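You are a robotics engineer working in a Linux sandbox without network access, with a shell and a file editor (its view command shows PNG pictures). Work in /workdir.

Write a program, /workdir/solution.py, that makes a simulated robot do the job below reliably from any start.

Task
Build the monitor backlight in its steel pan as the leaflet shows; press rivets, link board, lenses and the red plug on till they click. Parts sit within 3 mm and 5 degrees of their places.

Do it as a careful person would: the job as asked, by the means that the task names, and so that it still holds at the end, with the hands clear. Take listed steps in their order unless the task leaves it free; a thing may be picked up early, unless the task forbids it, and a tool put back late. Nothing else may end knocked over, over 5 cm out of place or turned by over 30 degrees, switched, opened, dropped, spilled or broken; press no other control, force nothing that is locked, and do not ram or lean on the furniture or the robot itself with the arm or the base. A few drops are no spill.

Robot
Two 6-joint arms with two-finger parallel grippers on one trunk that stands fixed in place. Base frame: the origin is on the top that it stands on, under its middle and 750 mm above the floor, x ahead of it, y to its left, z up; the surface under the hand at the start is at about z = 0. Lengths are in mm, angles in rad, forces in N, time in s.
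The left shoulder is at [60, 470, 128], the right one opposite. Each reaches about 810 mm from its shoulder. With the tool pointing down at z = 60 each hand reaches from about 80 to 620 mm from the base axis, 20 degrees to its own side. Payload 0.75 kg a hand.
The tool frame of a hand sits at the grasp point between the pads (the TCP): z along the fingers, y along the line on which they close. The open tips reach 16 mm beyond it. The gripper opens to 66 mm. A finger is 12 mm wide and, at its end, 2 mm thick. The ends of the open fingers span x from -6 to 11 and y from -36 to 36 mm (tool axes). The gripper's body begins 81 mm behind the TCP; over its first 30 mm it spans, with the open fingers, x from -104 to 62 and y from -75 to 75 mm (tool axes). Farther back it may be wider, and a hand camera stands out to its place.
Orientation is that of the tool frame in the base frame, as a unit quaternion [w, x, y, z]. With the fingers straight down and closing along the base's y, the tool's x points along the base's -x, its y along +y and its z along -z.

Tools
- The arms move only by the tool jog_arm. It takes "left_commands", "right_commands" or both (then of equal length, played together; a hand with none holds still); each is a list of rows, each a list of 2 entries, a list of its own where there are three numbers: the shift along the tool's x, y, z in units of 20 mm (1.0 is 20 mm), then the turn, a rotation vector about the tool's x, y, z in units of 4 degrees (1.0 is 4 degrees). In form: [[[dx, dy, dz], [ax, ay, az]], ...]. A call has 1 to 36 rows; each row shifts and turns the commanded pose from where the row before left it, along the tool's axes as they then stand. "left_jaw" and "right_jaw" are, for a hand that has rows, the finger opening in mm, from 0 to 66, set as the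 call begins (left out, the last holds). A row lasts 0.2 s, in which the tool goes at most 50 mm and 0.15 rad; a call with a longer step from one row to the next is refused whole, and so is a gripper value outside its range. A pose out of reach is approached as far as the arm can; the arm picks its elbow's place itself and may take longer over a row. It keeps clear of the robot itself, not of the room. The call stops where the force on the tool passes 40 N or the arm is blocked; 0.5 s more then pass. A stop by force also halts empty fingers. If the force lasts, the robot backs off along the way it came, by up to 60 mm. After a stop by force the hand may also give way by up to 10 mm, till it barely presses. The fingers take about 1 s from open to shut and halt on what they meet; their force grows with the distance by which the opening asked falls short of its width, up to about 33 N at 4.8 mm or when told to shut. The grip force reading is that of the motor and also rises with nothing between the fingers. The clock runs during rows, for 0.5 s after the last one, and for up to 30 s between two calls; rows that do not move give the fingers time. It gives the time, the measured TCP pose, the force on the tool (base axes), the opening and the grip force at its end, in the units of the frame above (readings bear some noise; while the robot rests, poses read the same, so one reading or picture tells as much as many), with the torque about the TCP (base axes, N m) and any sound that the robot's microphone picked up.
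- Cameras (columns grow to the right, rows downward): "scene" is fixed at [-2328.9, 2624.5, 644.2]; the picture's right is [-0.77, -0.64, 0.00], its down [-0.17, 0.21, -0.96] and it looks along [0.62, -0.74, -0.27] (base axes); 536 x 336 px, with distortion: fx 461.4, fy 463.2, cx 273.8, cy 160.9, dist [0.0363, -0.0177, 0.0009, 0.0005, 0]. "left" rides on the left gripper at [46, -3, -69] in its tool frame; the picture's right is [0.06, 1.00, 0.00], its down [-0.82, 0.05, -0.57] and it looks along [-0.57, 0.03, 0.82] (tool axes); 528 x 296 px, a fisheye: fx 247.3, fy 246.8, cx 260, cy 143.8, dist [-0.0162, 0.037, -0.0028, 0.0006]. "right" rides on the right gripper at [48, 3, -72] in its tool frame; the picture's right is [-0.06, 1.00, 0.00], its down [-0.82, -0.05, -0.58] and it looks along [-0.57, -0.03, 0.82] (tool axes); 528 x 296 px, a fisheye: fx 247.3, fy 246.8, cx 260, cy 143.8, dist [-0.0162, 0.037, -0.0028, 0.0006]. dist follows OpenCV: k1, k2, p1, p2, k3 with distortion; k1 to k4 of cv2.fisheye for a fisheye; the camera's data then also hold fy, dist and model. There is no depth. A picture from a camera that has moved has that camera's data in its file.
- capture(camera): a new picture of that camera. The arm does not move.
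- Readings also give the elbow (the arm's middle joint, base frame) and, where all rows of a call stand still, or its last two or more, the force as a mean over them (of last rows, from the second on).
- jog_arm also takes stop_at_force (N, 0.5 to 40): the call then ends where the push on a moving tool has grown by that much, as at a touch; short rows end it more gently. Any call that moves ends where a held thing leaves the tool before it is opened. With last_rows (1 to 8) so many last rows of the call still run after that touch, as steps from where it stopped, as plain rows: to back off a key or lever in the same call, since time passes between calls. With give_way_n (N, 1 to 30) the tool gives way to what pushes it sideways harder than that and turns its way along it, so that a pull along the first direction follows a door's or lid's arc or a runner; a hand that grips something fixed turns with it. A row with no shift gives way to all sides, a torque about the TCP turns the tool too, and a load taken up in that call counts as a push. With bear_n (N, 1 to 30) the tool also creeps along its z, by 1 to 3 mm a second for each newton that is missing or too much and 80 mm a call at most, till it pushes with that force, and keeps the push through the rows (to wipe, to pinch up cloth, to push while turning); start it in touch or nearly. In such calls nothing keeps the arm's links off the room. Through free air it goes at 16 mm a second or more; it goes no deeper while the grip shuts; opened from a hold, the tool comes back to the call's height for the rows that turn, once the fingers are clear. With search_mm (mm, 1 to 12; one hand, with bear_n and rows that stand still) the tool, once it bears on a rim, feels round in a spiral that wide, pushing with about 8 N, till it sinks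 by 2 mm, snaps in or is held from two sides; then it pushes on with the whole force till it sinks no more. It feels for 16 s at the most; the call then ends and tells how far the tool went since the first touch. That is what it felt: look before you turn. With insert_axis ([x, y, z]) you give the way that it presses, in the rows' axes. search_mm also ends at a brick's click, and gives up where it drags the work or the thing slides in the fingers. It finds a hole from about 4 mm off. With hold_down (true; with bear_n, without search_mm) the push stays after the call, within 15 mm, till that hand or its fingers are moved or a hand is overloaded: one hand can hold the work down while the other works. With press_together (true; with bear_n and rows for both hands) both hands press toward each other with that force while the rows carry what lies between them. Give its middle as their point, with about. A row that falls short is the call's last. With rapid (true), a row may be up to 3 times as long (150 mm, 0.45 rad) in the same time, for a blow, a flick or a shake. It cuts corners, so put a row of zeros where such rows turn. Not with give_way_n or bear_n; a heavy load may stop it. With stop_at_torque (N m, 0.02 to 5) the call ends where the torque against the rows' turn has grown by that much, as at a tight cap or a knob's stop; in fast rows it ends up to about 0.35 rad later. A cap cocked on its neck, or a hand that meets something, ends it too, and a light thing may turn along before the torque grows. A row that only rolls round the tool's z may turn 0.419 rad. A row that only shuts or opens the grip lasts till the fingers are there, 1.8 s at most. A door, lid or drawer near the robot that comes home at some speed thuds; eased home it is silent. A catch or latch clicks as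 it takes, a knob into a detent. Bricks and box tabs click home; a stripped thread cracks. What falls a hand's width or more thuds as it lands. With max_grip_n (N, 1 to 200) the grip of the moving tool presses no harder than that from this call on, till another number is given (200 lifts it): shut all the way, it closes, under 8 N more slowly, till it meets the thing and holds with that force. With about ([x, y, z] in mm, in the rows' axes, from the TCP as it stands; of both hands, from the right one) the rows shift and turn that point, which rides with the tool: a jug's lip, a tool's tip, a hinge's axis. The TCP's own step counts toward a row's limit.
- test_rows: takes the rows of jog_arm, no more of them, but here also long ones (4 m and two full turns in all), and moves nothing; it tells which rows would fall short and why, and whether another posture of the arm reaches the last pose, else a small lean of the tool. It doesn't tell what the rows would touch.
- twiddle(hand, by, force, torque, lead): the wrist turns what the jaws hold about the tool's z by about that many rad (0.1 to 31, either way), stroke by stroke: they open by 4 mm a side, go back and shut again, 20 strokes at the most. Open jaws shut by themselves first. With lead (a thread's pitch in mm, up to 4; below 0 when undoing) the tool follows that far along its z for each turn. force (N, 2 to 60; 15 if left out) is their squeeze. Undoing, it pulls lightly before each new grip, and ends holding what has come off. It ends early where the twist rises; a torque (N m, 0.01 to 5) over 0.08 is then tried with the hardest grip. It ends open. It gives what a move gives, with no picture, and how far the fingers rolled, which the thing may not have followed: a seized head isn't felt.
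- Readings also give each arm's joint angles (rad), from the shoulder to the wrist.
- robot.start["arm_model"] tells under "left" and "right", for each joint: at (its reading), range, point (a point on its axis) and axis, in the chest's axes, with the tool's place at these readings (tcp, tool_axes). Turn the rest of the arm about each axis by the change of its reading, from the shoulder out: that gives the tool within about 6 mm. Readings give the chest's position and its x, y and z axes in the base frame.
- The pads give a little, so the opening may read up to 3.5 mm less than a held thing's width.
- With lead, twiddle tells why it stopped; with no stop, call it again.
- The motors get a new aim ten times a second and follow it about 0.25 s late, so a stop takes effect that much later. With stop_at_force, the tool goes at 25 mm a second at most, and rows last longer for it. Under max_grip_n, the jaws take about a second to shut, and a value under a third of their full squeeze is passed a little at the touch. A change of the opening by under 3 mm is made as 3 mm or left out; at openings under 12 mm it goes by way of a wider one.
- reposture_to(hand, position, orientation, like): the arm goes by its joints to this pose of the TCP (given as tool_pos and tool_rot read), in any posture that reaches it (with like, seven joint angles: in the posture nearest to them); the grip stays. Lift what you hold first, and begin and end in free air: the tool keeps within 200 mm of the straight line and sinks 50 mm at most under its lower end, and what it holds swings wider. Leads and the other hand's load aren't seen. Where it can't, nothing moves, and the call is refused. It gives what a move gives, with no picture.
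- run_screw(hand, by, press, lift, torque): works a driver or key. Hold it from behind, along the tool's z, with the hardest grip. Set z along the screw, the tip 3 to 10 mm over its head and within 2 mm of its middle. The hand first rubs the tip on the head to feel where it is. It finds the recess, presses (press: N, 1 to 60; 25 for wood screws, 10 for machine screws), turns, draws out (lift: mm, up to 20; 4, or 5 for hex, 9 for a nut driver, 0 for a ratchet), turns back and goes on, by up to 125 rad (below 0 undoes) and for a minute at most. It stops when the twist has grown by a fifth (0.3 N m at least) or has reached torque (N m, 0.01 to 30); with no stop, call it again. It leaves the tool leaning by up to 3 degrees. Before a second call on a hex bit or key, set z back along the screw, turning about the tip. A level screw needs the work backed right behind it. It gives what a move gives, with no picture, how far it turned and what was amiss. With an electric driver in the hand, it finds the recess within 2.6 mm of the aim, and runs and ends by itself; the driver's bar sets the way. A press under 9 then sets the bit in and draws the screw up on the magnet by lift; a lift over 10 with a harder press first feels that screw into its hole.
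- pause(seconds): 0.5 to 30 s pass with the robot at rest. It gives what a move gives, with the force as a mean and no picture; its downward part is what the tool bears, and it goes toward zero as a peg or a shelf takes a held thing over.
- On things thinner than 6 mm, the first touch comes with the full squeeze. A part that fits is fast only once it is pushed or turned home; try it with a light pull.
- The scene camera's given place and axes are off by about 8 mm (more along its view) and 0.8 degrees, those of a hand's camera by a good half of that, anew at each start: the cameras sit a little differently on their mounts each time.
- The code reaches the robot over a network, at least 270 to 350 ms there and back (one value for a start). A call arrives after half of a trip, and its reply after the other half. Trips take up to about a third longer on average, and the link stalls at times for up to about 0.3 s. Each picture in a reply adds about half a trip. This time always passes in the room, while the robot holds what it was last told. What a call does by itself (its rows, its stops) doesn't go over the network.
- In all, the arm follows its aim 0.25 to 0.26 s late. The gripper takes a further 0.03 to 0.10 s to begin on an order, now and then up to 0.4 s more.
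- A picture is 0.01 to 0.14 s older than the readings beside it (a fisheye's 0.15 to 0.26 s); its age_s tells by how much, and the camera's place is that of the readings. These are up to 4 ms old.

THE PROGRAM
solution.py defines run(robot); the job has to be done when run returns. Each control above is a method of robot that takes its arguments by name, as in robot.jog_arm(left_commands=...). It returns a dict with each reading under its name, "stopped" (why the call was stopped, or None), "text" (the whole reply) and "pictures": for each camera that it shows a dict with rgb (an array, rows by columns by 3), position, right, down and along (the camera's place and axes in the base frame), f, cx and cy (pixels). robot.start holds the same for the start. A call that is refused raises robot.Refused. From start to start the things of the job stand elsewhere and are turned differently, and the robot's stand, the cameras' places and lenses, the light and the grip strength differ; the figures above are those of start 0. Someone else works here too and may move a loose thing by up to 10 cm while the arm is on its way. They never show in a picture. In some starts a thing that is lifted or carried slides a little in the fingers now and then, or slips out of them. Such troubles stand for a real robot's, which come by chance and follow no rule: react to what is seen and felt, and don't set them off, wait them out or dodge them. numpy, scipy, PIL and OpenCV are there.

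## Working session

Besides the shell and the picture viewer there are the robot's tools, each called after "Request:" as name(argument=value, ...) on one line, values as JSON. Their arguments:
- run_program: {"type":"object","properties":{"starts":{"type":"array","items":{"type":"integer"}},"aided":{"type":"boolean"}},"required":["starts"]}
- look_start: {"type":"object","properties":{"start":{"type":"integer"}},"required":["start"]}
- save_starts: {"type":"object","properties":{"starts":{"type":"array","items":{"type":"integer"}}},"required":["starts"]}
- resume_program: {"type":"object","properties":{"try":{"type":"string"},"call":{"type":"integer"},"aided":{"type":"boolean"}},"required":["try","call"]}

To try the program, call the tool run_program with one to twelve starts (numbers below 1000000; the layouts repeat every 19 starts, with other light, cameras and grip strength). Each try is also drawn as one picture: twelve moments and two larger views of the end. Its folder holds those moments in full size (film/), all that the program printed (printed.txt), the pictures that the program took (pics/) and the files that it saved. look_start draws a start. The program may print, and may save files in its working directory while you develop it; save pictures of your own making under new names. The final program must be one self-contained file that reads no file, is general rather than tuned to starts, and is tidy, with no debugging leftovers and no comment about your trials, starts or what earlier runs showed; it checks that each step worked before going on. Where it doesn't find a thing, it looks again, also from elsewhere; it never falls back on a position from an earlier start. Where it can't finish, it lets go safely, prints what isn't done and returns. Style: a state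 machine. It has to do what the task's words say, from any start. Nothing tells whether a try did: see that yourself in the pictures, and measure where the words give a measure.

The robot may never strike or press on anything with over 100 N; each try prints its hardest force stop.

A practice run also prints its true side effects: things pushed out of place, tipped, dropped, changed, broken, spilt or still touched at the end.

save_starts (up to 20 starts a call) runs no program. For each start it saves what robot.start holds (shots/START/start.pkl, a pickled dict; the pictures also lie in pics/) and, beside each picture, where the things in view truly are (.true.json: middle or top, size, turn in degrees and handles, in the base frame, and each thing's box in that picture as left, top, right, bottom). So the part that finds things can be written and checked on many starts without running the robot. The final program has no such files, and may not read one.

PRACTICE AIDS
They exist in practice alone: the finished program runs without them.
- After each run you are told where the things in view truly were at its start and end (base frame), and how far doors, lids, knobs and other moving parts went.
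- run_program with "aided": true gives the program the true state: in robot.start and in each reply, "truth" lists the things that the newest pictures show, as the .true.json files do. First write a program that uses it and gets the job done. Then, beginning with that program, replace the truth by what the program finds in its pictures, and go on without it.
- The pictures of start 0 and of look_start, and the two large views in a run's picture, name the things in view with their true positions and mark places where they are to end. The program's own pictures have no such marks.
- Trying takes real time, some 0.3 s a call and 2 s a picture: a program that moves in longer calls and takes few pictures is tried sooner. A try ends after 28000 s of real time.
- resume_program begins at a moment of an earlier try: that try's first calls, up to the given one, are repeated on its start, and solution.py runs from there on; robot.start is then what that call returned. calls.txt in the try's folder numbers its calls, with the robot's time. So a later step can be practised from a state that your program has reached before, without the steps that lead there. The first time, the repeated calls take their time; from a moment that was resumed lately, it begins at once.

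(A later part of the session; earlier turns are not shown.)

```bash
cd /workdir; cat src/i_find.py src/j_work.py
```

```text
from h_plan import *
# ---------------------------------------------------------------- finding parts in pictures

TO_HUE = np.array([[0.33, 0.42, 0.25], [-1.0, 1.0, 0.0], [-0.5, -0.5, 1.0]])     # brightness, green, blue
LOOKS = {   # paint, how far its brightness and its hue may stray, and the length and width that it covers
    BAR: ("white", 0.2, 0.05, 196, 14), RIVET: ("black", 0.25, 0.06, 9, 9), LINK: ("green", 0.45, 0.2, 86, 10),
    LENS: ("lens", 0.25, 0.04, 13, 13), PLUG: ("red", 0.45, 0.25, 11, 11),
}
HOLDERS = {RIVET: [pose((*spot, HOLDER_TOP)) for spot in RIVET_HOLDERS],
           PLUG: [pose((*PLUG_HOLDER, HOLDER_TOP), about(2, np.pi / 2))]}


def hues(rgb):
    return np.log(np.maximum(rgb, 0) + 12) @ TO_HUE.T


def stencil(length, width, turn, step):
    """Weights that average over an oblong, or over a disc if it is as wide as long."""
    x = np.arange(-int(length / 2 / step) - 1, int(length / 2 / step) + 2) * step
    along, across = x[:, None] * np.cos(turn) + x * np.sin(turn), x * np.cos(turn) - x[:, None] * np.sin(turn)
    inside = (length / 2 - np.hypot(along, across) if length == width
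              else np.minimum(length / 2 - np.abs(along), width / 2 - np.abs(across)))
    weights = np.clip(inside / step + 0.5, 0, 1)
    return weights / weights.sum()


class Traces:
    """How much each spot of the table looks like each kind of part, rather than like what is known to be there."""
    STEP = 2.0

    def __init__(self, pictures, things, floor):
        self.pictures, self.things, self.ground = pictures, things, Ground(things)
        xs, ys = np.arange(-250, 251, self.STEP), np.arange(-530, 361, self.STEP)
        self.points = np.stack(np.broadcast_arrays(xs[:, None], ys, 0.0), -1)
        self.open = (floor.height(self.points) < 25) & (self.ground.height(self.points, 4) < 24.5)
        self.points[..., 2] = np.minimum(self.ground.height(self.points), 10.5) + 5
        self.weight = np.zeros(self.open.shape)
        self.votes = {kind: np.zeros(self.open.shape) for kind in LOOKS}
        for picture in pictures:
            self.add(picture, things)

    def add(self, picture, things):
        to, pixels = self.points - picture.frame[:3, 3], picture.project(self.points)
        distance = np.linalg.norm(to, axis=-1)
        steepness = -to[..., 2] / distance
        seen = picture.inside(pixels, 4) & (steepness > 0.55) & (distance < 380) & self.open
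        paint, up = np.zeros(seen.shape, np.uint8), np.ones(seen.shape)
        _, _, paint[seen], up[seen] = cast(picture.frame[:3, 3], unit(to[seen]), things + picture.riders())
        seen &= cv2.dilate(np.uint8(paint == PAINT_NAMES.index("finger")), np.ones((5, 5))) == 0
        if not seen.any():
            return
        colour = hues(picture.sample(pixels, picture.rgb))
        known = hues(np.array([p[:3] for p in PAINTS.values()])[paint] * (0.6 + 0.4 * np.clip(up, 0, 1))[..., None])
        light = np.median((colour - known)[seen], 0)
        for number in np.unique(paint[seen]):
            mine = seen & (paint == number)
            if mine.sum() > 1500:
                known[mine] += np.median((colour - known)[mine], 0) - light
        uneven = np.where(seen[..., None], colour - known - light, np.indices(seen.shape).sum(0)[..., None] % 2 * 2 - 1)
        colour -= light + (cv2.medianBlur(np.uint8(np.clip(uneven * 150 + 128.5, 0, 255)), 25) - 128.0) / 150
        low, high = (f(known, np.ones((3, 3))) for f in (cv2.erode, cv2.dilate))
        strange = np.sum(((colour - np.clip(colour, low, high)) / (0.15, 0.03, 0.04)) ** 2, -1)
        weight = seen * steepness ** 2 * (200 / np.maximum(distance, 150)) ** 2
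        self.weight += weight
        for kind, (name, shade, tinge, _, _) in LOOKS.items():
            unlike = np.sum(((colour - hues(np.array(PAINTS[name][:3]))) / (shade, tinge, 1.5 * tinge)) ** 2, -1)
            self.votes[kind] += weight * np.clip((np.minimum(strange, 14) - unlike) / 6, 0, 1)

    def peaks(self, kind, most):
        """The likeliest places of this kind of part, as (score, middle, heading of its length)."""
        length, width = LOOKS[kind][3:]
        turns = np.arange(36) * np.pi / 36 if length > width else [0.0]
        share = self.votes[kind] / (self.weight + 0.1)
        scores = np.array([cv2.filter2D(share, -1, stencil(length, width, turn, self.STEP)) for turn in turns])
        if kind is RIVET:                       # unlike a shadow, it has nothing as dark around it
            wide, narrow = (cv2.filter2D(share, -1, stencil(size, size, 0, self.STEP)) for size in (34, 20))
            scores -= 3.06 * wide - 1.06 * narrow
        best, found = scores.max(0), []
        for _ in range(most):
            cell = np.unravel_index(best.argmax(), best.shape)
            turn, to = turns[scores[(slice(None), *cell)].argmax()], self.points - self.points[cell]
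            top = (best > 0.93 * best[cell]) & (np.linalg.norm(to, axis=-1) < 6)
            found.append((best[cell], self.points[top].mean(0) if top.any() else self.points[cell], turn))
            along, across, _ = np.moveaxis(np.abs(to @ about(2, turn)), -1, 0)
            best = np.where((along < length + 2) & (across < width + 2 + 0.1 * length), 0, best)
        return found

    def sightings(self, kind, most, expected=()):
        """Poses that such a part may have, as (merit, pose), the best first; it may also be near expected poses."""
        leads = [(score, middle, guesses_for(kind, middle, self.ground, heading))
                 for score, middle, heading in self.peaks(kind, most) if score > 0.3]
        for place in expected:
            middle = apply(place, kind.middle)
            near = [guesses for _, spot, guesses in leads if norm((spot - middle)[:2]) < 8]
            if near:
                near[0].append(place)
            else:
                leads.append((0.35, middle, [place]))
        found = []
        for score, middle, guesses in leads:
            views = best_views(self.pictures, middle, 3)
            for end in apply(guesses[0], [(0, -90, 3), (0, 90, 3)]) if kind is BAR else ():
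                views += [view for view in best_views(self.pictures, end, 1) if view not in views]
            if views:
                place, fit = locate(kind, guesses, views, self.things)
                found.append((score + fit.support, cord_end(place, views) if kind is PLUG else place))
                note("seen", kind.name, middle, score, fit.support, fit.count, place[:3, 2])
        return sorted(found, key=lambda entry: -entry[0])


def dropped(kind, place, ground):
    """The pose lowered onto the ground, and tipped as far as that lets it sink."""
    middle = apply(place, kind.middle)
    tips = np.array([0, 1, 2, 3.5, 5, 7, 10, 14, 18, 23, 28, 32, 36, 40, 44]) * DEG
    ways = about(2, np.arange(8) * np.pi / 4)[:, None]
    turns = (ways @ about(0, tips) @ np.swapaxes(ways, -1, -2)).reshape(-1, 3, 3)
    places = pose(middle, turns) @ pose(-middle) @ place
    gaps = ground.gap(spread_out(places, kind.points), 0)
    best = np.argmax(gaps - 1.5 * np.tile(tips, 8))
    return shifted(places[best], -gaps[best] * EZ)


def guesses_for(kind, middle, ground, heading=0.0):
    """The ways in which a part may lie with its middle about here; the heading is that of a long part."""
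    guesses = []
    for rest in kind.rests:
        level = abs(rest[2, 2]) > 0.9
        if kind is BAR:
            turns = [heading - np.pi / 2, heading + np.pi / 2]
        elif kind is LINK:
            turns = [heading, heading + np.pi][:2 - level]
        else:
            turns = [0] if level and not kind.turns else np.arange(12) * np.pi / 6
        for slide in (-12, -6, 0, 6, 12) if kind is BAR else (0,):
            spot = (middle[0] + slide * np.cos(heading), middle[1] + slide * np.sin(heading), 0)
            guesses += [dropped(kind, pose(spot, about(2, turn)) @ rest, ground) for turn in turns]
    return guesses


def refine(kind, place, pictures, others, sigma=(1.5, 1.5, 0.7, 0.05, 0.05, 0.1), stages=((1, 3), (1, 2)), most=300):
    """The pose near this one that fits the pictures best, and that fit."""
    fit = Fit(pictures, [(kind.solids, place)], others, pose(apply(place, kind.middle)), sigma, stages, 2.5, most)
    return fit.motion @ place, fit


def locate(kind, guesses, pictures, others):
    """Tries all guesses roughly and the best ones closely. Gives the best pose and its fit."""
    rough = [refine(kind, g, pictures, others, (3, 3, 1, 0.1, 0.1, 0.25), ((2, 5), (1, 3)), 120) for g in guesses]
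    rough.sort(key=lambda entry: -entry[1].support)
    fine = [refine(kind, place, pictures, others) for place, _ in rough[:5]]
    return max(fine, key=lambda entry: entry[1].support)


def best_views(pictures, point, count):
    """The pictures that show a point best."""
    rated = []
    for picture in pictures:
        around, eye = point + 9 * np.r_[np.eye(3)[:2], -np.eye(3)[:2]], picture.frame[:3, 3]
        if picture.inside(picture.project(around), 6).all() and not cast(eye, unit(around - eye), picture.riders())[0].any():
            rated.append(((eye - point)[2] ** 0.5 / norm(eye - point) ** 1.5, len(rated), picture))
    return [picture for _, _, picture in sorted(rated, reverse=True)[:count]]


def reddish(picture, points):
    """Whether the picture shows the cord's red at these points, which come in rows and columns."""
    pixels = picture.project(points)
    return (hues(picture.sample(pixels, picture.rgb))[..., 1] < -0.65) & picture.inside(pixels)


def cord_end(place, pictures):
    """The plug's pose, turned so that its x points to the end from which the cord leaves."""
    ends, shares = (place, place @ turned(2, np.pi)), []
    for end in ends:
        points = apply(end, [(x, y, 6.35) for x in (10.5, 12, 13.5, 15) for y in (-0.8, 0.8)])
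        red = [0.5]
        for picture in pictures:
            eye = picture.frame[:3, 3]
            clear = cast(eye, unit(points - eye), [(PLUG.solids, place)] + picture.riders())[0] == 0
            red += list(reddish(picture, points[None])[0, clear])
        shares.append(np.mean(red))
    note("cord end", shares)
    return ends[np.argmax(shares)]


def cord_near(part, pictures):
    """The ground that the cord makes around a part: all that is red in every picture, and not the part's own."""
    xs, ys = (np.arange(-40, 41) + round(part.middle[k]) for k in (0, 1))
    cord = Ground()
    for z in np.arange(2.0, 36, 2):
        points = np.stack(np.broadcast_arrays(xs[:, None], ys, z), -1)
        red = np.all([reddish(picture, points) for picture in pictures], 0)
        for solid in part.kind.solids if part.kind is PLUG else ():
            red &= solid.distance(apply(inv(part.place), points)) > 4
        cells = np.clip(points[red, :2].astype(int) - cord.CORNER, 0, cord.SIZE - 1)
        cord.heights[cells[:, 0], cells[:, 1]] = z
    return cord
from i_find import *
# ---------------------------------------------------------------- the two arms at the kit

# The first pictures: the left TCP's x, y, z, heading and lean in the base frame; the right one mirrors it.
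FIRST_VIEWS = ((270, 200, 200, -10, 20), (330, 130, 170, -75, 15), (260, 30, 160, -110, 5),
               (250, 60, 130, 20, 10), (300, 170, 130, -40, -10))
OVERVIEWS = ((-50, -190), (-50, -320), (110, -320), (120, -170), (120, -20), (90, 130), (0, 215), (-90, 0))
WIDER_VIEWS = ((0, -40), (-150, -170), (-70, -420), (60, -420), (190, -330), (110, 260), (-100, 250), (-150, 100))
FOUND = 0.9             # the least merit of a part that is really there


class Cell:
    """Both arms, what is known of the parts, and the ways to look and move among them."""

    def __init__(self, robot):
        self.link = Link(robot)
        self.arms = [Arm("left", self.link), Arm("right", self.link)]
        self.pan = Part(PAN, np.eye(4), seated=True)
        self.parts = [self.pan]
        self.floor = None
        self.refuted = []           # (kind, middle) where a closer look showed no such part

    def other(self, arm):
        return self.arms[arm is self.arms[0]]

    def things(self, without=None):
        held = [arm.load for arm in self.arms]
        return [(KIT, np.eye(4))] + [part.thing for part in self.parts if part is not without and part not in held]

    def landmarks(self):
        return [(KIT, np.eye(4))] + [part.thing for part in self.parts if part.seated and part.kind in (PAN, BAR)]

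    def ground(self, without=None):
        return Ground(self.things(without)[1:], self.floor)

    def missing(self, kind):
        return kind.count - sum(part.kind is kind for part in self.parts)

    def snap(self, arm):
        picture = Picture(self.link.call("capture", camera=arm.side)["pictures"][arm.side])
        picture.joints, picture.opening, picture.blur = arm.joints, arm.opening, arm.blur
        place_picture(arm, picture)
        return picture

    def look(self, arm):
        """A picture, with its colours balanced and its pose checked against the kit."""
        picture, other = self.snap(arm), self.other(arm)
        hand = [(solids, other.tip @ place) for solids, place in fingers(other.opening) + [(BODY, np.eye(4))]]
        picture.hiding = hand + [(a.load.kind.solids, a.tip @ a.hold) for a in self.arms if a.load]
        factors = picture.balance(self.things())
        if factors is None:
            picture.tint(arm.colours)
        else:
            arm.colours = factors
        fit = fit_camera(picture, self.landmarks(), (1.5, 1.5, 1.5, 0.008, 0.008, 0.008), ((2, 3), (1, 3), (1, 2)))
        if fit.support > 0.35 and fit.count > 80:
            arm.sightings.append((picture.joints, picture.frame @ FOCUS, 2 * fit.cover))
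            arm.calibrate()
        place_picture(arm, picture)
        if fit.count > 80:
            fit_camera(picture, self.landmarks(), (0.3, 0.3, 0.3, 0.002, 0.002, 0.002), ((1, 2),))
        picture.hiding = hand
        return picture

    def calibrate(self, arm, lift):
        """Finds the kit and the arm's errors from pictures of the kit as it is delivered. Gives them if they agree."""
        side, pictures = -arm.sign, []
        kit = self.landmarks() + [(BAR.solids, pose((0, y, REST_TOP), about(2, np.pi / 2))) for y in REST_YS]
        for x, y, z, heading, lean in FIRST_VIEWS:
            tcp = pose((x, side * y, z + lift), pointing(side * heading * DEG, lean * DEG))
            arm.follow([arm.solve(tcp)], jaw=66, rest=1)
            pictures.append(self.snap(arm))
        fit_mount(arm, pictures)
        if fit_arm(arm, pictures, kit) < 3:
            return []
        arm.blur = fit_blur(pictures, kit)
        return pictures

    def park(self, arm):
        spot = arm.base @ pose((270, -arm.sign * 340, 130), pointing(arm.sign * 0.55))
        if norm(arm.tip[:3, 3] - spot[:3, 3]) > 40:
            if self.floor is None:
                arm.follow([arm.joints_for(spot)])
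            else:
                self.swing(arm, spot)
            arm.anchor()

    def travel(self, arm, tip, **options):
        self.park(self.other(arm))
        self.swing(arm, tip, **options)

    def swing(self, arm, tip, **options):
        """Rises, goes over whatever lies between, and comes down to the pose."""
        ground, start = self.ground(), arm.tip
        points = np.r_[BODY_POINTS, FINGER_POINTS[::3] + FINGER_WAYS[::3] * arm.opening]
        if arm.load:
            points = np.r_[points, apply(arm.hold, arm.load.kind.points[::4])]
        ends = [t if t[2, 3] > TRAVEL - 14 else raised(t) for t in (start, tip)]
        first, last = (arm.joints_for(t) for t in ends)
        count = 1 + int(max(np.abs(last - first).max() / 0.12, norm(tip[:3, 3] - start[:3, 3]) / 30))
        tips = np.array([arm.tip_at(q) for q in np.linspace(first, last, count + 1)])
        level = np.linspace(ends[0][2, 3], ends[1][2, 3], count + 1)
        tips = shifted(tips, np.maximum(level - tips[:, 2, 3], 0)[:, None] * EZ)
        lifts = np.clip(14 - ground.gap(spread_out(tips, points), 8), 0, 90) * (count > 1)
        lifts = (lifts[:, None] - 12 * np.abs(np.subtract.outer(*[np.arange(count + 1)] * 2))).max(0)
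        tips = list(shifted(tips, lifts[:, None] * EZ))
        arm.follow(arm.joints_for(np.array(line(start, tips[0]) + tips[1:] + line(tips[-1], tip))), **options)

    @staticmethod
    def facing(arm, point):
        return np.arctan2(*(point - apply(arm.base, arm.shoulder))[1::-1])

    def viewpoint(self, arm, point, ground, lean, heading, ahead):
        """A pose near the given lean and heading that has the point so far ahead of the fingers, and its cost."""
        turns, leans = (v.ravel() for v in np.meshgrid(np.arange(-150, 151, 15), np.arange(-35, 41, 5)))
        rotations = pointing(self.facing(arm, point) + turns * DEG, leans * DEG)
        tips = pose(point - rotations @ ahead, rotations)
        tips = shifted(tips, np.maximum(TRAVEL - 10 - tips[:, 2, 3], 0)[:, None] * EZ)
        costs = 0.4 * rate_hand(arm, ground, tips) + ((leans - lean) / 33) ** 2 + ((turns - heading) / 81) ** 2
        costs[finger_gap(ground, tips, np.full(len(tips), 66.0), 8) < 6] = np.inf
        return tips[costs.argmin()], costs.min()

    def views(self, point, angles, ahead):
        """Pictures of a point, one for each (lean, heading), by the arm that is better placed."""
        ground, point = self.ground(), np.array(point, float)
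        plans = [[self.viewpoint(arm, point, ground, *pair, ahead) for pair in angles] for arm in self.arms]
        costs = [np.mean([min(cost, 20) for _, cost in plan]) + 0.002 * norm(arm.tip[:3, 3] - point)
                 for arm, plan in zip(self.arms, plans)]
        arm, pictures = self.arms[np.argmin(costs)], []
        for tip, cost in plans[np.argmin(costs)]:
            if np.isfinite(cost):
                self.travel(arm, tip, jaw=66, rest=1)
                pictures.append(self.look(arm))
        return pictures

    def close_views(self, part, turn=0):
        ahead = (-12, 0, 85) if part.kind is BAR else (8, 0, 42)
        return self.views(part.middle, ((-22, 35 + turn), (12, -20 + turn)), ahead)

    def overviews(self, spots, turn=0):
        return [picture for spot in spots for picture in self.views((*spot, 10), [(20, turn)], (-30, 0, 100))]

    def take_stock(self, pictures):
        """Adds the parts that are missing, as far as the pictures show them; large ones come first."""
        for kinds in ((BAR, LINK, PLUG), (LENS, RIVET)):
            kinds = [kind for kind in kinds if self.missing(kind)]
            traces = Traces(pictures, self.things(), self.floor) if kinds else None
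            for kind in kinds:
                found = []
                for merit, place in traces.sightings(kind, self.missing(kind) + 2, HOLDERS.get(kind, ())):
                    part = Part(kind, place)
                    found.append((merit - 0.3 * sum(k is kind and norm(spot - part.middle) < 8 for k, spot in self.refuted),
                                  part))
                for merit, part in sorted(found, key=lambda entry: -entry[0]):
                    if merit > FOUND and self.missing(kind) and all(norm(p.middle - part.middle) > 9 for p in self.parts):
                        self.parts.append(part)

    def watch(self, holder):
        """A picture of what one hand holds, taken from the side by the other; none if there is no room for that."""
        arm, kind, place = self.other(holder), holder.load.kind, holder.tip @ holder.hold
        marks = apply(place, [(0, 0, kind.points[:, 2].min()), (0, 0, 0), kind.middle])
        turns, leans, sights, spans = (v.ravel() for v in np.meshgrid(
            np.arange(-60, 61, 15) * DEG, np.arange(-30, 21, 5) * DEG, np.array([30, 42, 54]) * DEG, (150, 180, 210)))
        rotations = pointing(self.facing(arm, marks[1]) + turns, leans)
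        rays = (rotations @ about(1, -sights))[..., 2]
        tips = pose(marks[1] - spans[:, None] * rays - rotations @ arm.camera[:3, 3], rotations)
        ground, outline = self.ground(), np.r_[BODY_POINTS, HAND.points[-len(FINGER_POINTS)::3]]
        between = inv(holder.tip) @ tips
        room = np.minimum(*(HAND.distance(spread_out(frames, outline)).min(1) for frames in (between, np.linalg.inv(between))))
        hand = [(solids, holder.tip @ frame) for solids, frame in fingers(holder.opening) + [(BODY, np.eye(4))]]
        hidden = sum(weight * (cast(mark, -rays, hand)[0] > 0) for mark, weight in zip(marks, (3, 1, 0.3)))
        own = unit(marks[1] - (holder.tip @ holder.camera)[:3, 3])
        costs = (0.4 * rate_hand(arm, ground, tips) + hidden + spans / 60 + 3 * (rays @ own) ** 2
                 + 10 * (rays[:, 2] + 0.57) ** 2 + 0.05 * np.maximum(60 - room, 0))
        costs[(room < 35) | (finger_gap(ground, tips, np.full(len(tips), 66.0), 8) < 15)] = np.inf
        best = costs.argmin()
        note("watch", costs[best], room[best], hidden[best], spans[best], rays[best], rays[best] @ own)
        if not np.isfinite(costs[best]):
            return []
        self.swing(arm, tips[best], jaw=66, rest=1)
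        picture = self.look(arm)
        self.park(arm)
        return [picture]

    def see_load(self, arm, pictures):
        """Finds where the held part sits between the fingers, also if it has slid. Gives how well that fits."""
        kind, pivot = arm.load.kind, arm.tip @ pose((0, 0, -1.5))
        turn, wide = 0.02 if kind is BAR else 0.06, 2.0 if len(pictures) > 1 else 1.0
        sigma = (0.7 * wide, 0.4, 0.4 * wide ** 2, 0.01 * wide, turn * wide, 0.02)
        tried = []
        for x, z, pitch in ((0, 0, 0), (3, 0, 0), (-3, 0, 0), (0, 3, 0), (0, 0, 3), (0, 0, -3), (0, 1, 7), (0, 1, -7)):
            start = pivot @ exp6(np.array([x, 0, z, 0, pitch * turn, 0.0])) @ inv(pivot) @ arm.tip @ arm.hold
            fit = Fit(pictures, [(kind.solids, start)], self.things(), pivot, sigma, ((2, 4), (1, 3), (1, 2)), 2.0)
            tried.append((fit.support - 0.1 * bool(tried), fit.motion @ start))
            note("load", (x, z, pitch), fit.support, fit.count, fit.twist[:3], fit.twist[3:] / DEG, fit.spread[:3])
            if tried[0][0] > 0.6:
                break
        support, arm.load.place = max(tried, key=lambda entry: entry[0])
        arm.hold = inv(arm.tip) @ arm.load.place
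        return support

    def see_seat(self, pictures, seat):
        """Finds where the pan has got to in its jig, and then the part that bears the seat. Gives how well that fits."""
        built, bearer = [part for part in self.parts if part.seated], seat.on.part
        others = [(KIT, np.eye(4))] + [part.thing for part in self.parts if not part.seated]
        fit = Fit(pictures, [part.thing for part in built], others, pose(seat.place[:3, 3]),
                  (0.6, 0.6, 0.1, 0.0005, 0.0005, 0.004), ((1, 3), (1, 2)))
        for part in built:
            part.place = fit.motion @ part.place
        note("pan", fit.support, fit.count, fit.twist[:3], self.pan.place[:3, 3])
        if bearer is not self.pan:
            fit = Fit(pictures, [bearer.thing], [part.thing for part in built if part is not bearer] + others,
                      pose(seat.place[:3, 3]), (0.8, 0.4, 0.05, 0.0005, 0.0005, 0.006), ((1, 4), (1, 2)), 2.0)
            bearer.place = fit.motion @ bearer.place
            note("bearer", fit.support, fit.count, fit.twist[:3], "off", seat.place[:3, 3] - seat.drawn[:3, 3])
        return fit.support
```

```bash
cd /workdir; cat dev.py ed.py
```

```text
import sys; sys.path.insert(0,'/workdir/src'); sys.path.insert(0,'/workdir')
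import glob,os,importlib
globals().update({k:v for k,v in vars(importlib.import_module(os.path.basename(sorted(glob.glob('/workdir/src/[a-z]_*.py'))[-1])[:-3])).items() if not k.startswith('__')})
import pickle,time,io
np.set_printoptions(suppress=True,linewidth=190,precision=2)
KINDS={k.name:k for k in (PAN,BAR,RIVET,LINK,LENS,PLUG)}; KINDS['bar']=BAR
class Spy:
    """counts and records calls, reports sounds and stops"""
    def __init__(s,robot,n=0,record=False):
        s._r=robot; s.n=n; s.start=robot.start; s.Refused=robot.Refused; s.truth=robot.start.get('truth'); s.clock=0; s.rec=open('replies.pkl','wb') if record else None; s.events=[]
    def __getattr__(s,name):
        def f(**k):
            try: r=getattr(s._r,name)(**k)
            except s.Refused as e: print('   REFUSED',name,e); s.events.append(f'refused@{s.n}'); raise
            s.n+=1
            if name!='capture': s.clock=r.get('clock')
            if r.get('truth'): s.truth=r['truth']
            if s.rec:
                d=dict(r); d['pictures']={c:{**p,'rgb':cv2.imencode('.png',np.asarray(p['rgb']))[1]} for c,p in (r.get('pictures') or {}).items()}; pickle.dump((s.n,name,k,d),s.rec); s.rec.flush()
            ex={k:v for k,v in r.items() if not k.startswith(('left','right','chest')) and k not in('stopped','text','clock','pictures','taken','truth') and v}
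            if ex or r['stopped']:
                print(f'   [call {s.n}]',r['stopped'] or '',ex or '')
                if r['stopped'] or ex!={'heard':'snap'}: s.events.append(f"{str(r['stopped'] or ex.get('heard') or ex)[:28]}@{s.n}")
            return r
        return f
def replies(d):
    h=open(d+'/replies.pkl','rb'); out=[]
    while True:
        try: out.append(pickle.load(h))
        except Exception: return out
class Replay:
    class Refused(Exception): pass
    def __init__(s,d,n): s.R=[e for e in replies(d) if e[0]>n]; s.start={}
    def __getattr__(s,name):
        def f(**k):
            while True:
                n,nm,_,r=s.R.pop(0)
                if nm==name: break
                print('   (replay skips',n,nm,')')
            r['pictures']={c:{**p,'rgb':cv2.imdecode(p['rgb'],1)} for c,p in r['pictures'].items()}; return r
        return f
class Dumper(pickle.Pickler):
    def persistent_id(s,o):
        if isinstance(o,Spy): return 'robot'
        if isinstance(o,Kind): return o.name
        if o is BODY: return 'BODY'
        if o is FINGER: return 'F1'
        if o is OTHER_FINGER: return 'F2'
        for k in KINDS.values():
            if o is k.solids: return 'S'+k.name
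    def reducer_override(s,o):
        if type(o) is Picture:
            d=dict(vars(o)); d.pop('yuv'); d['rgb']=d['rgb'].astype(np.float16); return _pic,(),d,None,None,_setpic
        if type(o) is Ground:
            import zlib; return _ground,(zlib.compress(o.heights.tobytes(),1),)
        return NotImplemented
def _pic(): return Picture.__new__(Picture)
def _setpic(p,d): p.hiding=[]; p.__dict__.update(d); p.rgb=p.rgb.astype(np.float32); p.tint(1)
def _ground(b):
    import zlib; g=Ground(); g.heights=np.frombuffer(zlib.decompress(b),np.float32).reshape(g.SIZE).copy(); return g
def save(o,f): 
    with open(f,'wb') as h: Dumper(h).dump(o)
def load(f,robot=None):
    class L(pickle.Unpickler):
        def persistent_load(s,i): return robot if i=='robot' else BODY if i=='BODY' else FINGER if i=='F1' else OTHER_FINGER if i=='F2' else KINDS[i] if i in KINDS else KINDS[i[1:]].solids
    return L(open(f,'rb')).load()
def mark(cell,o=None):
    n=cell.link.robot.n; save(cell if o is None else o,f'at{n}.pkl'); print(f'== call {n} t={cell.link.robot.clock}')
def layout(s):
    import lay
    T=lay.things(s%19); O=np.array([t['centre'] for t in T if 'pan' in t['name']][0],float); O[2]=0
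    return [(k,np.array(t['centre'])-O,t) for t in T for k,n in ((RIVET,'rivet'),(LINK,'link'),(LENS,'lens'),(PLUG,'plug')) if n in t['name']]
def show(arm,tag='',ref=None):
    t=arm.tip; print(tag,(t[:3,3]-(0 if ref is None else ref[:3,3])).round(2),'w',arm.opening,'F',arm.reading('wrist_force'))
def crop(p,centre,half=40,scale=6,gain=1.0,things=None,gamma=1.0):
    u,v=p.project(np.array(centre,float)); hx,hy=(half,half) if np.isscalar(half) else half
    M=np.array([[scale,0,(hx-u)*scale],[0,scale,(hy-v)*scale]],float)
    im=cv2.warpAffine(p.rgb[...,::-1].copy(),M,(int(2*hx*scale),int(2*hy*scale)),flags=cv2.INTER_CUBIC)
    im=np.clip(255*(np.clip(im*gain,0,255)/255)**gamma,0,255).astype(np.uint8)
    if things:
        pts=edge_points(p,things,4/scale)[0]; eye=p.frame[:3,3]
        near=cast(eye,unit(pts-eye),list(things)+p.riders())[0]; pts=pts[near*(np.linalg.norm(pts-eye,axis=1)-.6)<1]
        for x,y in p.project(pts)@M[:,:2].T+M[:,2]:
            if 0<=x<im.shape[1]-1 and 0<=y<im.shape[0]-1: im[int(round(y)),int(round(x))]=(0,255,0)
    return im
def grid(ims,cols,out='/workdir/v/a.png'):
    ims=list(ims)
    while len(ims)%cols: ims.append(ims[0]*0)
    cv2.imwrite(out,np.vstack([np.hstack(ims[i:i+cols]) for i in range(0,len(ims),cols)]))
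def ortho(p,z,xs,ys,scale=5,gamma=.8,things=None):
    X,Y=np.meshgrid(np.arange(xs[1],xs[0],-1/scale),np.arange(ys[1],ys[0],-1/scale),indexing='ij')
    px=p.project(np.stack([X,Y,0*X+z],-1)); im=p.sample(px,p.rgb)[...,::-1]*p.inside(px)[...,None]
    im=np.ascontiguousarray(np.clip(255*(np.clip(im,0,255)/255)**gamma,0,255).astype(np.uint8))
    for y in np.arange(np.ceil(ys[0]/10)*10,ys[1],10):
        u=int((ys[1]-y)*scale); cv2.line(im,(u,0),(u,8),(0,0,255)); cv2.putText(im,str(int(y)),(u-10,20),0,.35,(0,0,255))
    return im
WHERE=[None]
def start_number(): return int((WHERE[0] or os.getcwd()).split('start')[-1].split('_')[0])
def origin():
    import lay
    return np.array([t['centre'] for t in lay.things(start_number()%19) if 'pan' in t['name']][0],float)*[1,1,0]
def true_of(c,part,near=None):
    """(true middle - believed middle, true tilt, true yaw) from the newest picture's truth"""
    word={'link board':'link','light bar':'bar'}.get(part.kind.name,part.kind.name); near=part.middle if near is None else near
    T=[t for t in c.link.robot.truth or [] if word in t['name'] and 'centre' in t]
    if not T: return None
    t=min(T,key=lambda t:norm(t['centre']-origin()-near)); return t['centre']-origin()-near,t.get('tilt'),t.get('yaw')
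def surveys():
    fs=glob.glob('/workdir/runs/019_start*/at41.pkl')+glob.glob('/workdir/runs/020_start*/at41.pkl')+glob.glob('/workdir/runs/027_start*/at41.pkl')
    return sorted(((int(f.split('start')[1].split('/')[0]),f) for f in fs),key=lambda e:e[0]%19)
_layout=layout
def layout(s):
    extra={9:[(LENS,np.array([106,-106,12.]),{'yaw':0}),(RIVET,np.array([94,-66,13.]),{'yaw':48})],10:[(LENS,np.array([104,-34,12.]),{'yaw':0})],15:[(RIVET,np.array([141,-118,13.]),{'yaw':13})],16:[(RIVET,np.array([95,-102,13.]),{'yaw':-9})]}
    return _layout(s)+extra.get(s%19,[])

import functools
@functools.lru_cache(None)
def _origin(s):
    import lay
    return np.array([t['centre'] for t in lay.things(s%19) if 'pan' in t['name']][0],float)*[1,1,0]
def origin(): return _origin(start_number())
SHORT=dict(CALIBRATE='',SURVEY='S',CHOOSE='',INSPECT='i',GRASP='g',LAY='L',ALIGN='a',FIT='f',CHECK='c',PRESS='P',AUDIT='A',RECOVER='R',GIVE_UP='X',FINISH='.')
TRAIL=[]
def hook(saving=True,until=None):
    for st in State:
        def wrapped(job,st=st,f=getattr(Job,st.name.lower())):
            r=job.cell.link.robot; t0=time.process_time()
            if until and until(job,st): raise SystemExit
            if saving and st not in (State.CALIBRATE,State.SURVEY,State.CHOOSE): save((job,st),f'ck{r.n}_{st.name}.pkl')
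            print(f"{st.name} {job.part.kind.name if job.part and st not in (State.CHOOSE,State.SURVEY) else ''} n={r.n} t={r.clock}",flush=True); TRAIL.append(SHORT[st.name])
            out=f(job)
            if st is State.CHOOSE and out is State.INSPECT: TRAIL.append(' '+{BAR:'B',RIVET:'R',LINK:'K',LENS:'L',PLUG:'P'}[job.part.kind]+':')
            if st in (State.INSPECT,State.ALIGN,State.CHECK) and job.part:
                p=job.part; e=true_of(job.cell,p); print('    belief',p.middle.round(1),'tilt',round(np.arccos(np.clip(p.place[2,2],-1,1))/DEG),'truth',e and e[0].round(1),e and e[1],f'cpu {time.process_time()-t0:.1f}')
            if st is State.SURVEY: print('    parts',*[f"{p.kind.name[:4]}({p.middle[0]:.0f},{p.middle[1]:.0f})" for p in job.cell.parts if not p.seated],f'cpu {time.process_time()-t0:.1f}')
            return out
        setattr(Job,st.name.lower(),wrapped)
    _push=Job.push
    def push(job,level):
        ok=_push(job,level)
        if not ok: TRAIL.append('-')
        return ok
    Job.push=push
def harness(robot,ck=None,until=None):
    import traceback
    out=sys.stdout; sys.stdout=open('log.txt','w'); t0=time.time(); err=''
    robot=Spy(robot,int(os.path.basename(ck)[2:].split('_')[0]) if ck else 0,True); hook(True,until)
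    try:
        if ck: job,st=load(ck,robot); job.run(st)
        else: job=Job(robot); job.run()
    except SystemExit: pass
    except Exception: err=traceback.format_exc(); print(err)
    sys.stdout.close(); sys.stdout=out
    print(''.join(TRAIL),f'| {sum(bool(s.part) for s in job.seats)}/12',*robot.events,f'cpu {time.process_time():.0f} real {time.time()-t0:.0f}',err[-500:])
def replay(ck,states=1):
    d=os.path.dirname(ck); WHERE[0]=d; n=int(os.path.basename(ck)[2:].split('_')[0]); robot=Spy(Replay(d,n),n); job,st=load(ck,robot)
    job.seen=[]; _look=Cell.look
    def look(c,a): p=_look(c,a); job.seen.append(p); return p
    Cell.look=look
    for _ in range(states): st=getattr(job,st.name.lower())(); print('->',st)
    Cell.look=_look
    return job
def sub(f,a,b,n=1):
    f='/workdir/src/'+[x for x in __import__('os').listdir('/workdir/src') if x.startswith(f+'_')][0] if len(f)==1 else f
    s=open(f).read(); assert s.count(a)>=1,(f,a); assert n==0 or s.count(a)==1,('many',f,a); open(f,'w').write(s.replace(a,b))
def between(f,a,b,new):
    f='/workdir/src/'+[x for x in __import__('os').listdir('/workdir/src') if x.startswith(f+'_')][0] if len(f)==1 else f
    s=open(f).read(); i=s.index(a); j=s.index(b,i) if b else len(s); open(f,'w').write(s[:i]+new+s[j:])
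```

```bash
cd /workdir; sed -n 1,140p runs/028_start42/log.txt | cut -c1-170
```

```text
CALIBRATE  n=0 t=0
SURVEY  n=28 t=58.9
    seen light bar [  4. 185.  12.] 0.91 0.86 903 [0. 0. 1.]
    seen light bar [  2. 251.  12.] 0.84 0.81 764 [-0.01 -0.12  0.99]
    seen link board [ -87.86 -224.29   12.  ] 0.81 0.89 523 [-0.01  0.01  1.  ]
    seen link board [-108.57 -217.71   12.  ] 0.33 0.28 596 [-0.73  0.5   0.46]
    seen link board [-108.89 -180.44   12.  ] 0.32 0.11 656 [0.72 0.55 0.43]
    cord end [np.float64(0.023809523809523808), np.float64(0.39473684210526316)]
    seen plug [ 51.33 146.67  12.  ] 0.96 0.95 200 [0.3  0.95 0.  ]
    cord end [np.float64(0.325), np.float64(0.023809523809523808)]
    seen plug [ 64. 144.  12.] 0.84 0.68 217 [-0.31 -0.95 -0.03]
    cord end [np.float64(0.10869565217391304), np.float64(0.375)]
    seen plug [123. 102.  12.] 0.57 0.41 177 [ 0.1  -0.05 -0.99]
    cord end [np.float64(0.03333333333333333), np.float64(0.03333333333333333)]
    seen plug [122.1    0.    18.65] 0.35 0.34 147 [0.09 0.09 0.99]
    seen lens [  71.78 -276.67   12.  ] 0.97 0.74 70 [-0.06 -0.    1.  ]
    seen lens [102.    45.43  12.  ] 0.96 0.65 77 [-0.01  0.03  1.  ]
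    seen lens [ 99.75 -74.25  12.  ] 0.96 0.88 48 [-0.06 -0.03  1.  ]
    seen lens [   9.78 -288.67   12.  ] 0.94 0.74 61 [-0.05  0.06  1.  ]
    seen lens [ 123.6 -313.2   12. ] 0.87 0.56 71 [0.01 0.11 0.99]
    seen lens [  50. -313.   12.] 0.83 0.6 158 [-0.14  0.07 -0.99]
    seen lens [-167.2  236.4    5. ] 0.5 0.52 65 [-0.97  0.21  0.12]
    seen lens [-141.14   34.57   12.  ] 0.36 0.51 93 [ 0.4  -0.91  0.09]
    seen rivet [-111. -355.    5.] 0.88 0.75 81 [ 0.59 -0.81 -0.08]
    seen rivet [  96. -109.   12.] 0.79 0.68 84 [-0.19 -0.98  0.01]
    seen rivet [-153.  312.   12.] 0.45 0.56 43 [ 0.46 -0.89  0.  ]
    seen rivet [ 96. 313.  12.] 0.44 0.46 59 [-0.66  0.75  0.04]
    seen rivet [ -20.  -250.    16.7] 0.35 0.47 77 [-0.05  0.03  1.  ]
    seen rivet [ -20.  -200.    16.7] 0.35 0.25 77 [-0.01  0.03  1.  ]
    parts ligh(0,185) ligh(0,250) link(-90,-225) plug(53,142) lens(99,-75) lens(72,-277) lens(10,-289) lens(101,46) lens(123,-314) lens(49,-314) rive(-113,-353) rive(98,-
CHOOSE  n=46 t=86.8
INSPECT light bar n=46 t=86.8
    seen light bar [  6. 184.  12.] 0.84 0.94 559 [-0.    0.02  1.  ]
    belief [ -0.1 185.   19.9] tilt 1 truth [ 0.1  0.  -0.9] 0 cpu 1.2
GRASP light bar n=50 t=108.2
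    plan left True 0.2 [0, 0] 31.4 [34.  0. 15.]
    pre 0.92 265 [-0.12 -0.05 -0.12]
    at [-1.24 -1.11 -0.13]
    grip 16.8 18.4
ALIGN light bar n=59 t=123.2
    load (0, 0, 0) 0.83 328 [-0.61 -0.15  0.29] [ 0.09 -0.43 -0.63] [0.1  0.04 0.19]
    pan 0.85 293 [ 0.02 -0.02  0.  ] [ 0.02 -0.02  0.01]
    hand [0.02] [3.29]
    belief [33.   1.1 29.1] tilt 0 truth [ 0.  -0.1 -0.1] 1 cpu 0.2
FIT light bar n=64 t=131.1
    tap [0. 0.] [ 1.95 -1.69  4.49]
    push 11 [ 1.91 -1.76  4.46] False
    tap [0. 0.] [ 1.82 -1.08  4.51]
    push 11 [ 1.85 -1.19  4.39] False
    tap [0. 0.] [-0.29 -0.1   0.84]
CHECK light bar n=78 t=153.4
    belief [34.  -0.  19.3] tilt 0 truth [-0.   0.  -0.3] 0 cpu 0.0
INSPECT light bar n=78 t=153.4
    seen light bar [36.  -2.  15.5] 0.8 0.93 586 [-0.01  0.    1.  ]
    belief [34.2 -0.1 19.3] tilt 0 truth [-0.2  0.1 -0.3] 0 cpu 1.2
CHOOSE  n=82 t=162.9
INSPECT light bar n=82 t=162.9
    seen light bar [ 14. 249.  12.] 0.82 0.94 501 [0.   0.01 1.  ]
    seen light bar [  0.09 249.89  19.22] 0.35 0.94 502 [ 0.   -0.01  1.  ]
    belief [ -0.1 250.1  20. ] tilt 0 truth [ 0.1 -0.1 -1. ] 0 cpu 1.2
GRASP light bar n=86 t=171.6
    plan left True 0.17 [0, 0] 31.4 [-33.98  -0.02  15.01]
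    pre 0.91 263 [-0.09 -0.12 -0.11]
    at [-0.24 -1.02 -0.53]
    grip 16.8 18.4
ALIGN light bar n=95 t=186.0
    load (0, 0, 0) 0.82 331 [-0.9  -0.05  0.34] [ 0.03 -0.37 -0.44] [0.1  0.05 0.2 ]
    pan 0.9 376 [-0.01  0.06 -0.01] [ 0.01  0.03 -0.01]
    hand [0.01] [2.96]
    belief [-33.1  -0.6  31.7] tilt 0 truth [0.1 0.6 0.3] 1 cpu 0.3
FIT light bar n=100 t=195.1
    tap [0. 0.] [-0.63 -0.54  0.23]
CHECK light bar n=106 t=204.8
    belief [-34.    0.   19.2] tilt 0 truth [-1.  -0.  -0.2] 0 cpu 0.0
INSPECT light bar n=106 t=204.8
    seen light bar [-33.   -2.   15.5] 0.86 0.93 575 [-0.02 -0.    1.  ]
    belief [-34.6  -0.   19.2] tilt 0 truth [-0.4  0.  -0.2] 0 cpu 1.3
CHOOSE  n=110 t=214.1
INSPECT rivet n=110 t=214.1
    seen rivet [  61. -123.   12.] 0.65 0.6 70 [0.   0.74 0.67]
    seen rivet [  98.45 -106.55   12.19] 0.35 0.06 120 [-0.27 -0.96  0.04]
    belief [  61.  -124.3   16.6] tilt 48 truth [-34.  -43.7  -3.6] 91 cpu 0.7
INSPECT rivet n=116 t=226.8
    seen rivet [ 73. -96.  12.] 0.69 0.42 113 [ 0.02 -1.    0.08]
    seen rivet [  56.67 -118.67   12.  ] 0.67 0.42 132 [-1.   -0.05 -0.04]
    belief [  58.7 -122.    22.7] tilt 92 truth [-31.7 -46.   -9.7] 91 cpu 1.3
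GRASP rivet n=120 t=236.4
    plan right True 1.69 [42, -50] 24.6 [ 33.7  -88.13  17.93]
    pre 0.51 68 [-0.2   0.24  0.02]
    at [-0.25  0.13  0.15]
    grip 1.4 11.6
INSPECT rivet n=131 t=257.8
    seen rivet [  27. -169.   12.] 0.83 0.86 58 [-0.04 -1.   -0.04]
    seen rivet [  56. -119.   12.] 0.45 0.44 96 [-0.04 -0.99  0.12]
    belief [  27.3 -167.8   11.4] tilt 92 truth [-0.3 -0.2  1.6] 91 cpu 1.1
INSPECT rivet n=135 t=268.6
    seen rivet [  32.   -104.     15.42] 0.8 0.57 37 [-0.24  0.7   0.67]
    seen rivet [ -59.6 -116.8   12. ] 0.69 0.61 46 [ 0.87 -0.48  0.12]
    seen rivet [  27.29 -167.77   11.43] 0.35 0.72 109 [-0.03 -1.   -0.03]
    belief [  35.1 -108.2   16.8] tilt 48 truth [ -8.1 -59.8  -3.8] 91 cpu 0.9
INSPECT rivet n=139 t=277.8
    seen rivet [ -32.   -101.     15.47] 0.55 0.42 60 [-0.02 -0.7  -0.71]
    seen rivet [  35.13 -108.18   16.85] 0.35 0.41 99 [-0.01  0.71  0.7 ]
    belief [ -30.9 -105.4   21.5] tilt 136 truth [ 57.9 -62.6  -8.5] 91 cpu 0.7
INSPECT rivet n=143 t=285.8
    seen rivet [ -56. -118.   12.] 0.48 0.45 136 [-0.28  0.01 -0.96]
    seen rivet [ -30.88 -105.38   21.52] 0.35 0.14 135 [-0.24 -0.69 -0.69]
    belief [ -56.2 -121.    17.4] tilt 164 truth [ 83.2 -47.   -4.4] 91 cpu 1.0
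INSPECT rivet n=147 t=295.4
    seen rivet [  25. -169.   12.] 0.8 0.8 105 [-0.05 -1.    0.  ]
    seen rivet [-72.67 -94.67  12.  ] 0.6 0.35 112 [-0.11 -0.99  0.09]
    seen rivet [ -56.22 -121.03   17.39] 0.35 0.36 141 [-0.19  0.01 -0.98]
    belief [  27.2 -167.1   13.9] tilt 90 truth [-0.2 -0.9 -0.9] 91 cpu 1.3
INSPECT rivet n=151 t=304.2
    seen rivet [  32.67 -103.33   15.42] 0.78 0.55 38 [-0.08  0.73  0.68]
    seen rivet [ -58.67 -116.67   12.  ] 0.65 0.57 40 [ 0.65 -0.73  0.21]
    seen rivet [  27.19 -167.07   13.9 ] 0.35 0.74 106 [-0.03 -1.   -0.03]
    belief [  27.2 -167.2   13.8] tilt 92 truth [-0.2 -0.8 -0.8] 91 cpu 0.9
GRASP rivet n=155 t=313.7
    plan right True 2.24 [42, -50] 24.6 [ 33.7  -88.13  17.93]
    pre 0.91 68 [ 0.28  0.15 -0.06]
    at [-1.81  0.52 -0.75]
    at [ 0.68 -0.66 -0.75]
    grip 10.4 11.6
ALIGN rivet n=167 t=335.7
    watch inf -31.6 1.3 150 [-0.44 -0.75 -0.5 ] 0.25
    load (0, 0, 0) 0.79 73 [-0.39 -0.16  0.66] [-0.08  0.27  0.26] [0.14 0.07 0.29]
    pan 0.87 500 [-0.12  0.02  0.09] [0.26 0.19 0.11]
    bearer 0.91 294 [ 0.32 -0.07  0.1 ] off [ 0.08 -0.19  0.1 ]
    hand [0.76] [2.21]
    belief [ 36.4 -90.   32.1] tilt 0 truth [-1.4 -0.  -0.1] 1 cpu 0.4
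FIT rivet n=172 t=344.4
    tap [0. 0.] [ 0.19 -0.25  2.22]
    push 16 [ 0.42 -0.08  0.04] False
   [call 177]  {'heard': 'snap'}
    push 23 [ 0.45 -0.21 -0.95] True
CHECK rivet n=180 t=356.9
    after 0.89 47 [ 0.33 -0.3  -0.22] True
    belief [ 34.2 -88.5  19.1] tilt 0 truth [-1.2  0.5 -0.1] 0 cpu 0.2
CHOOSE  n=181 t=356.9
```

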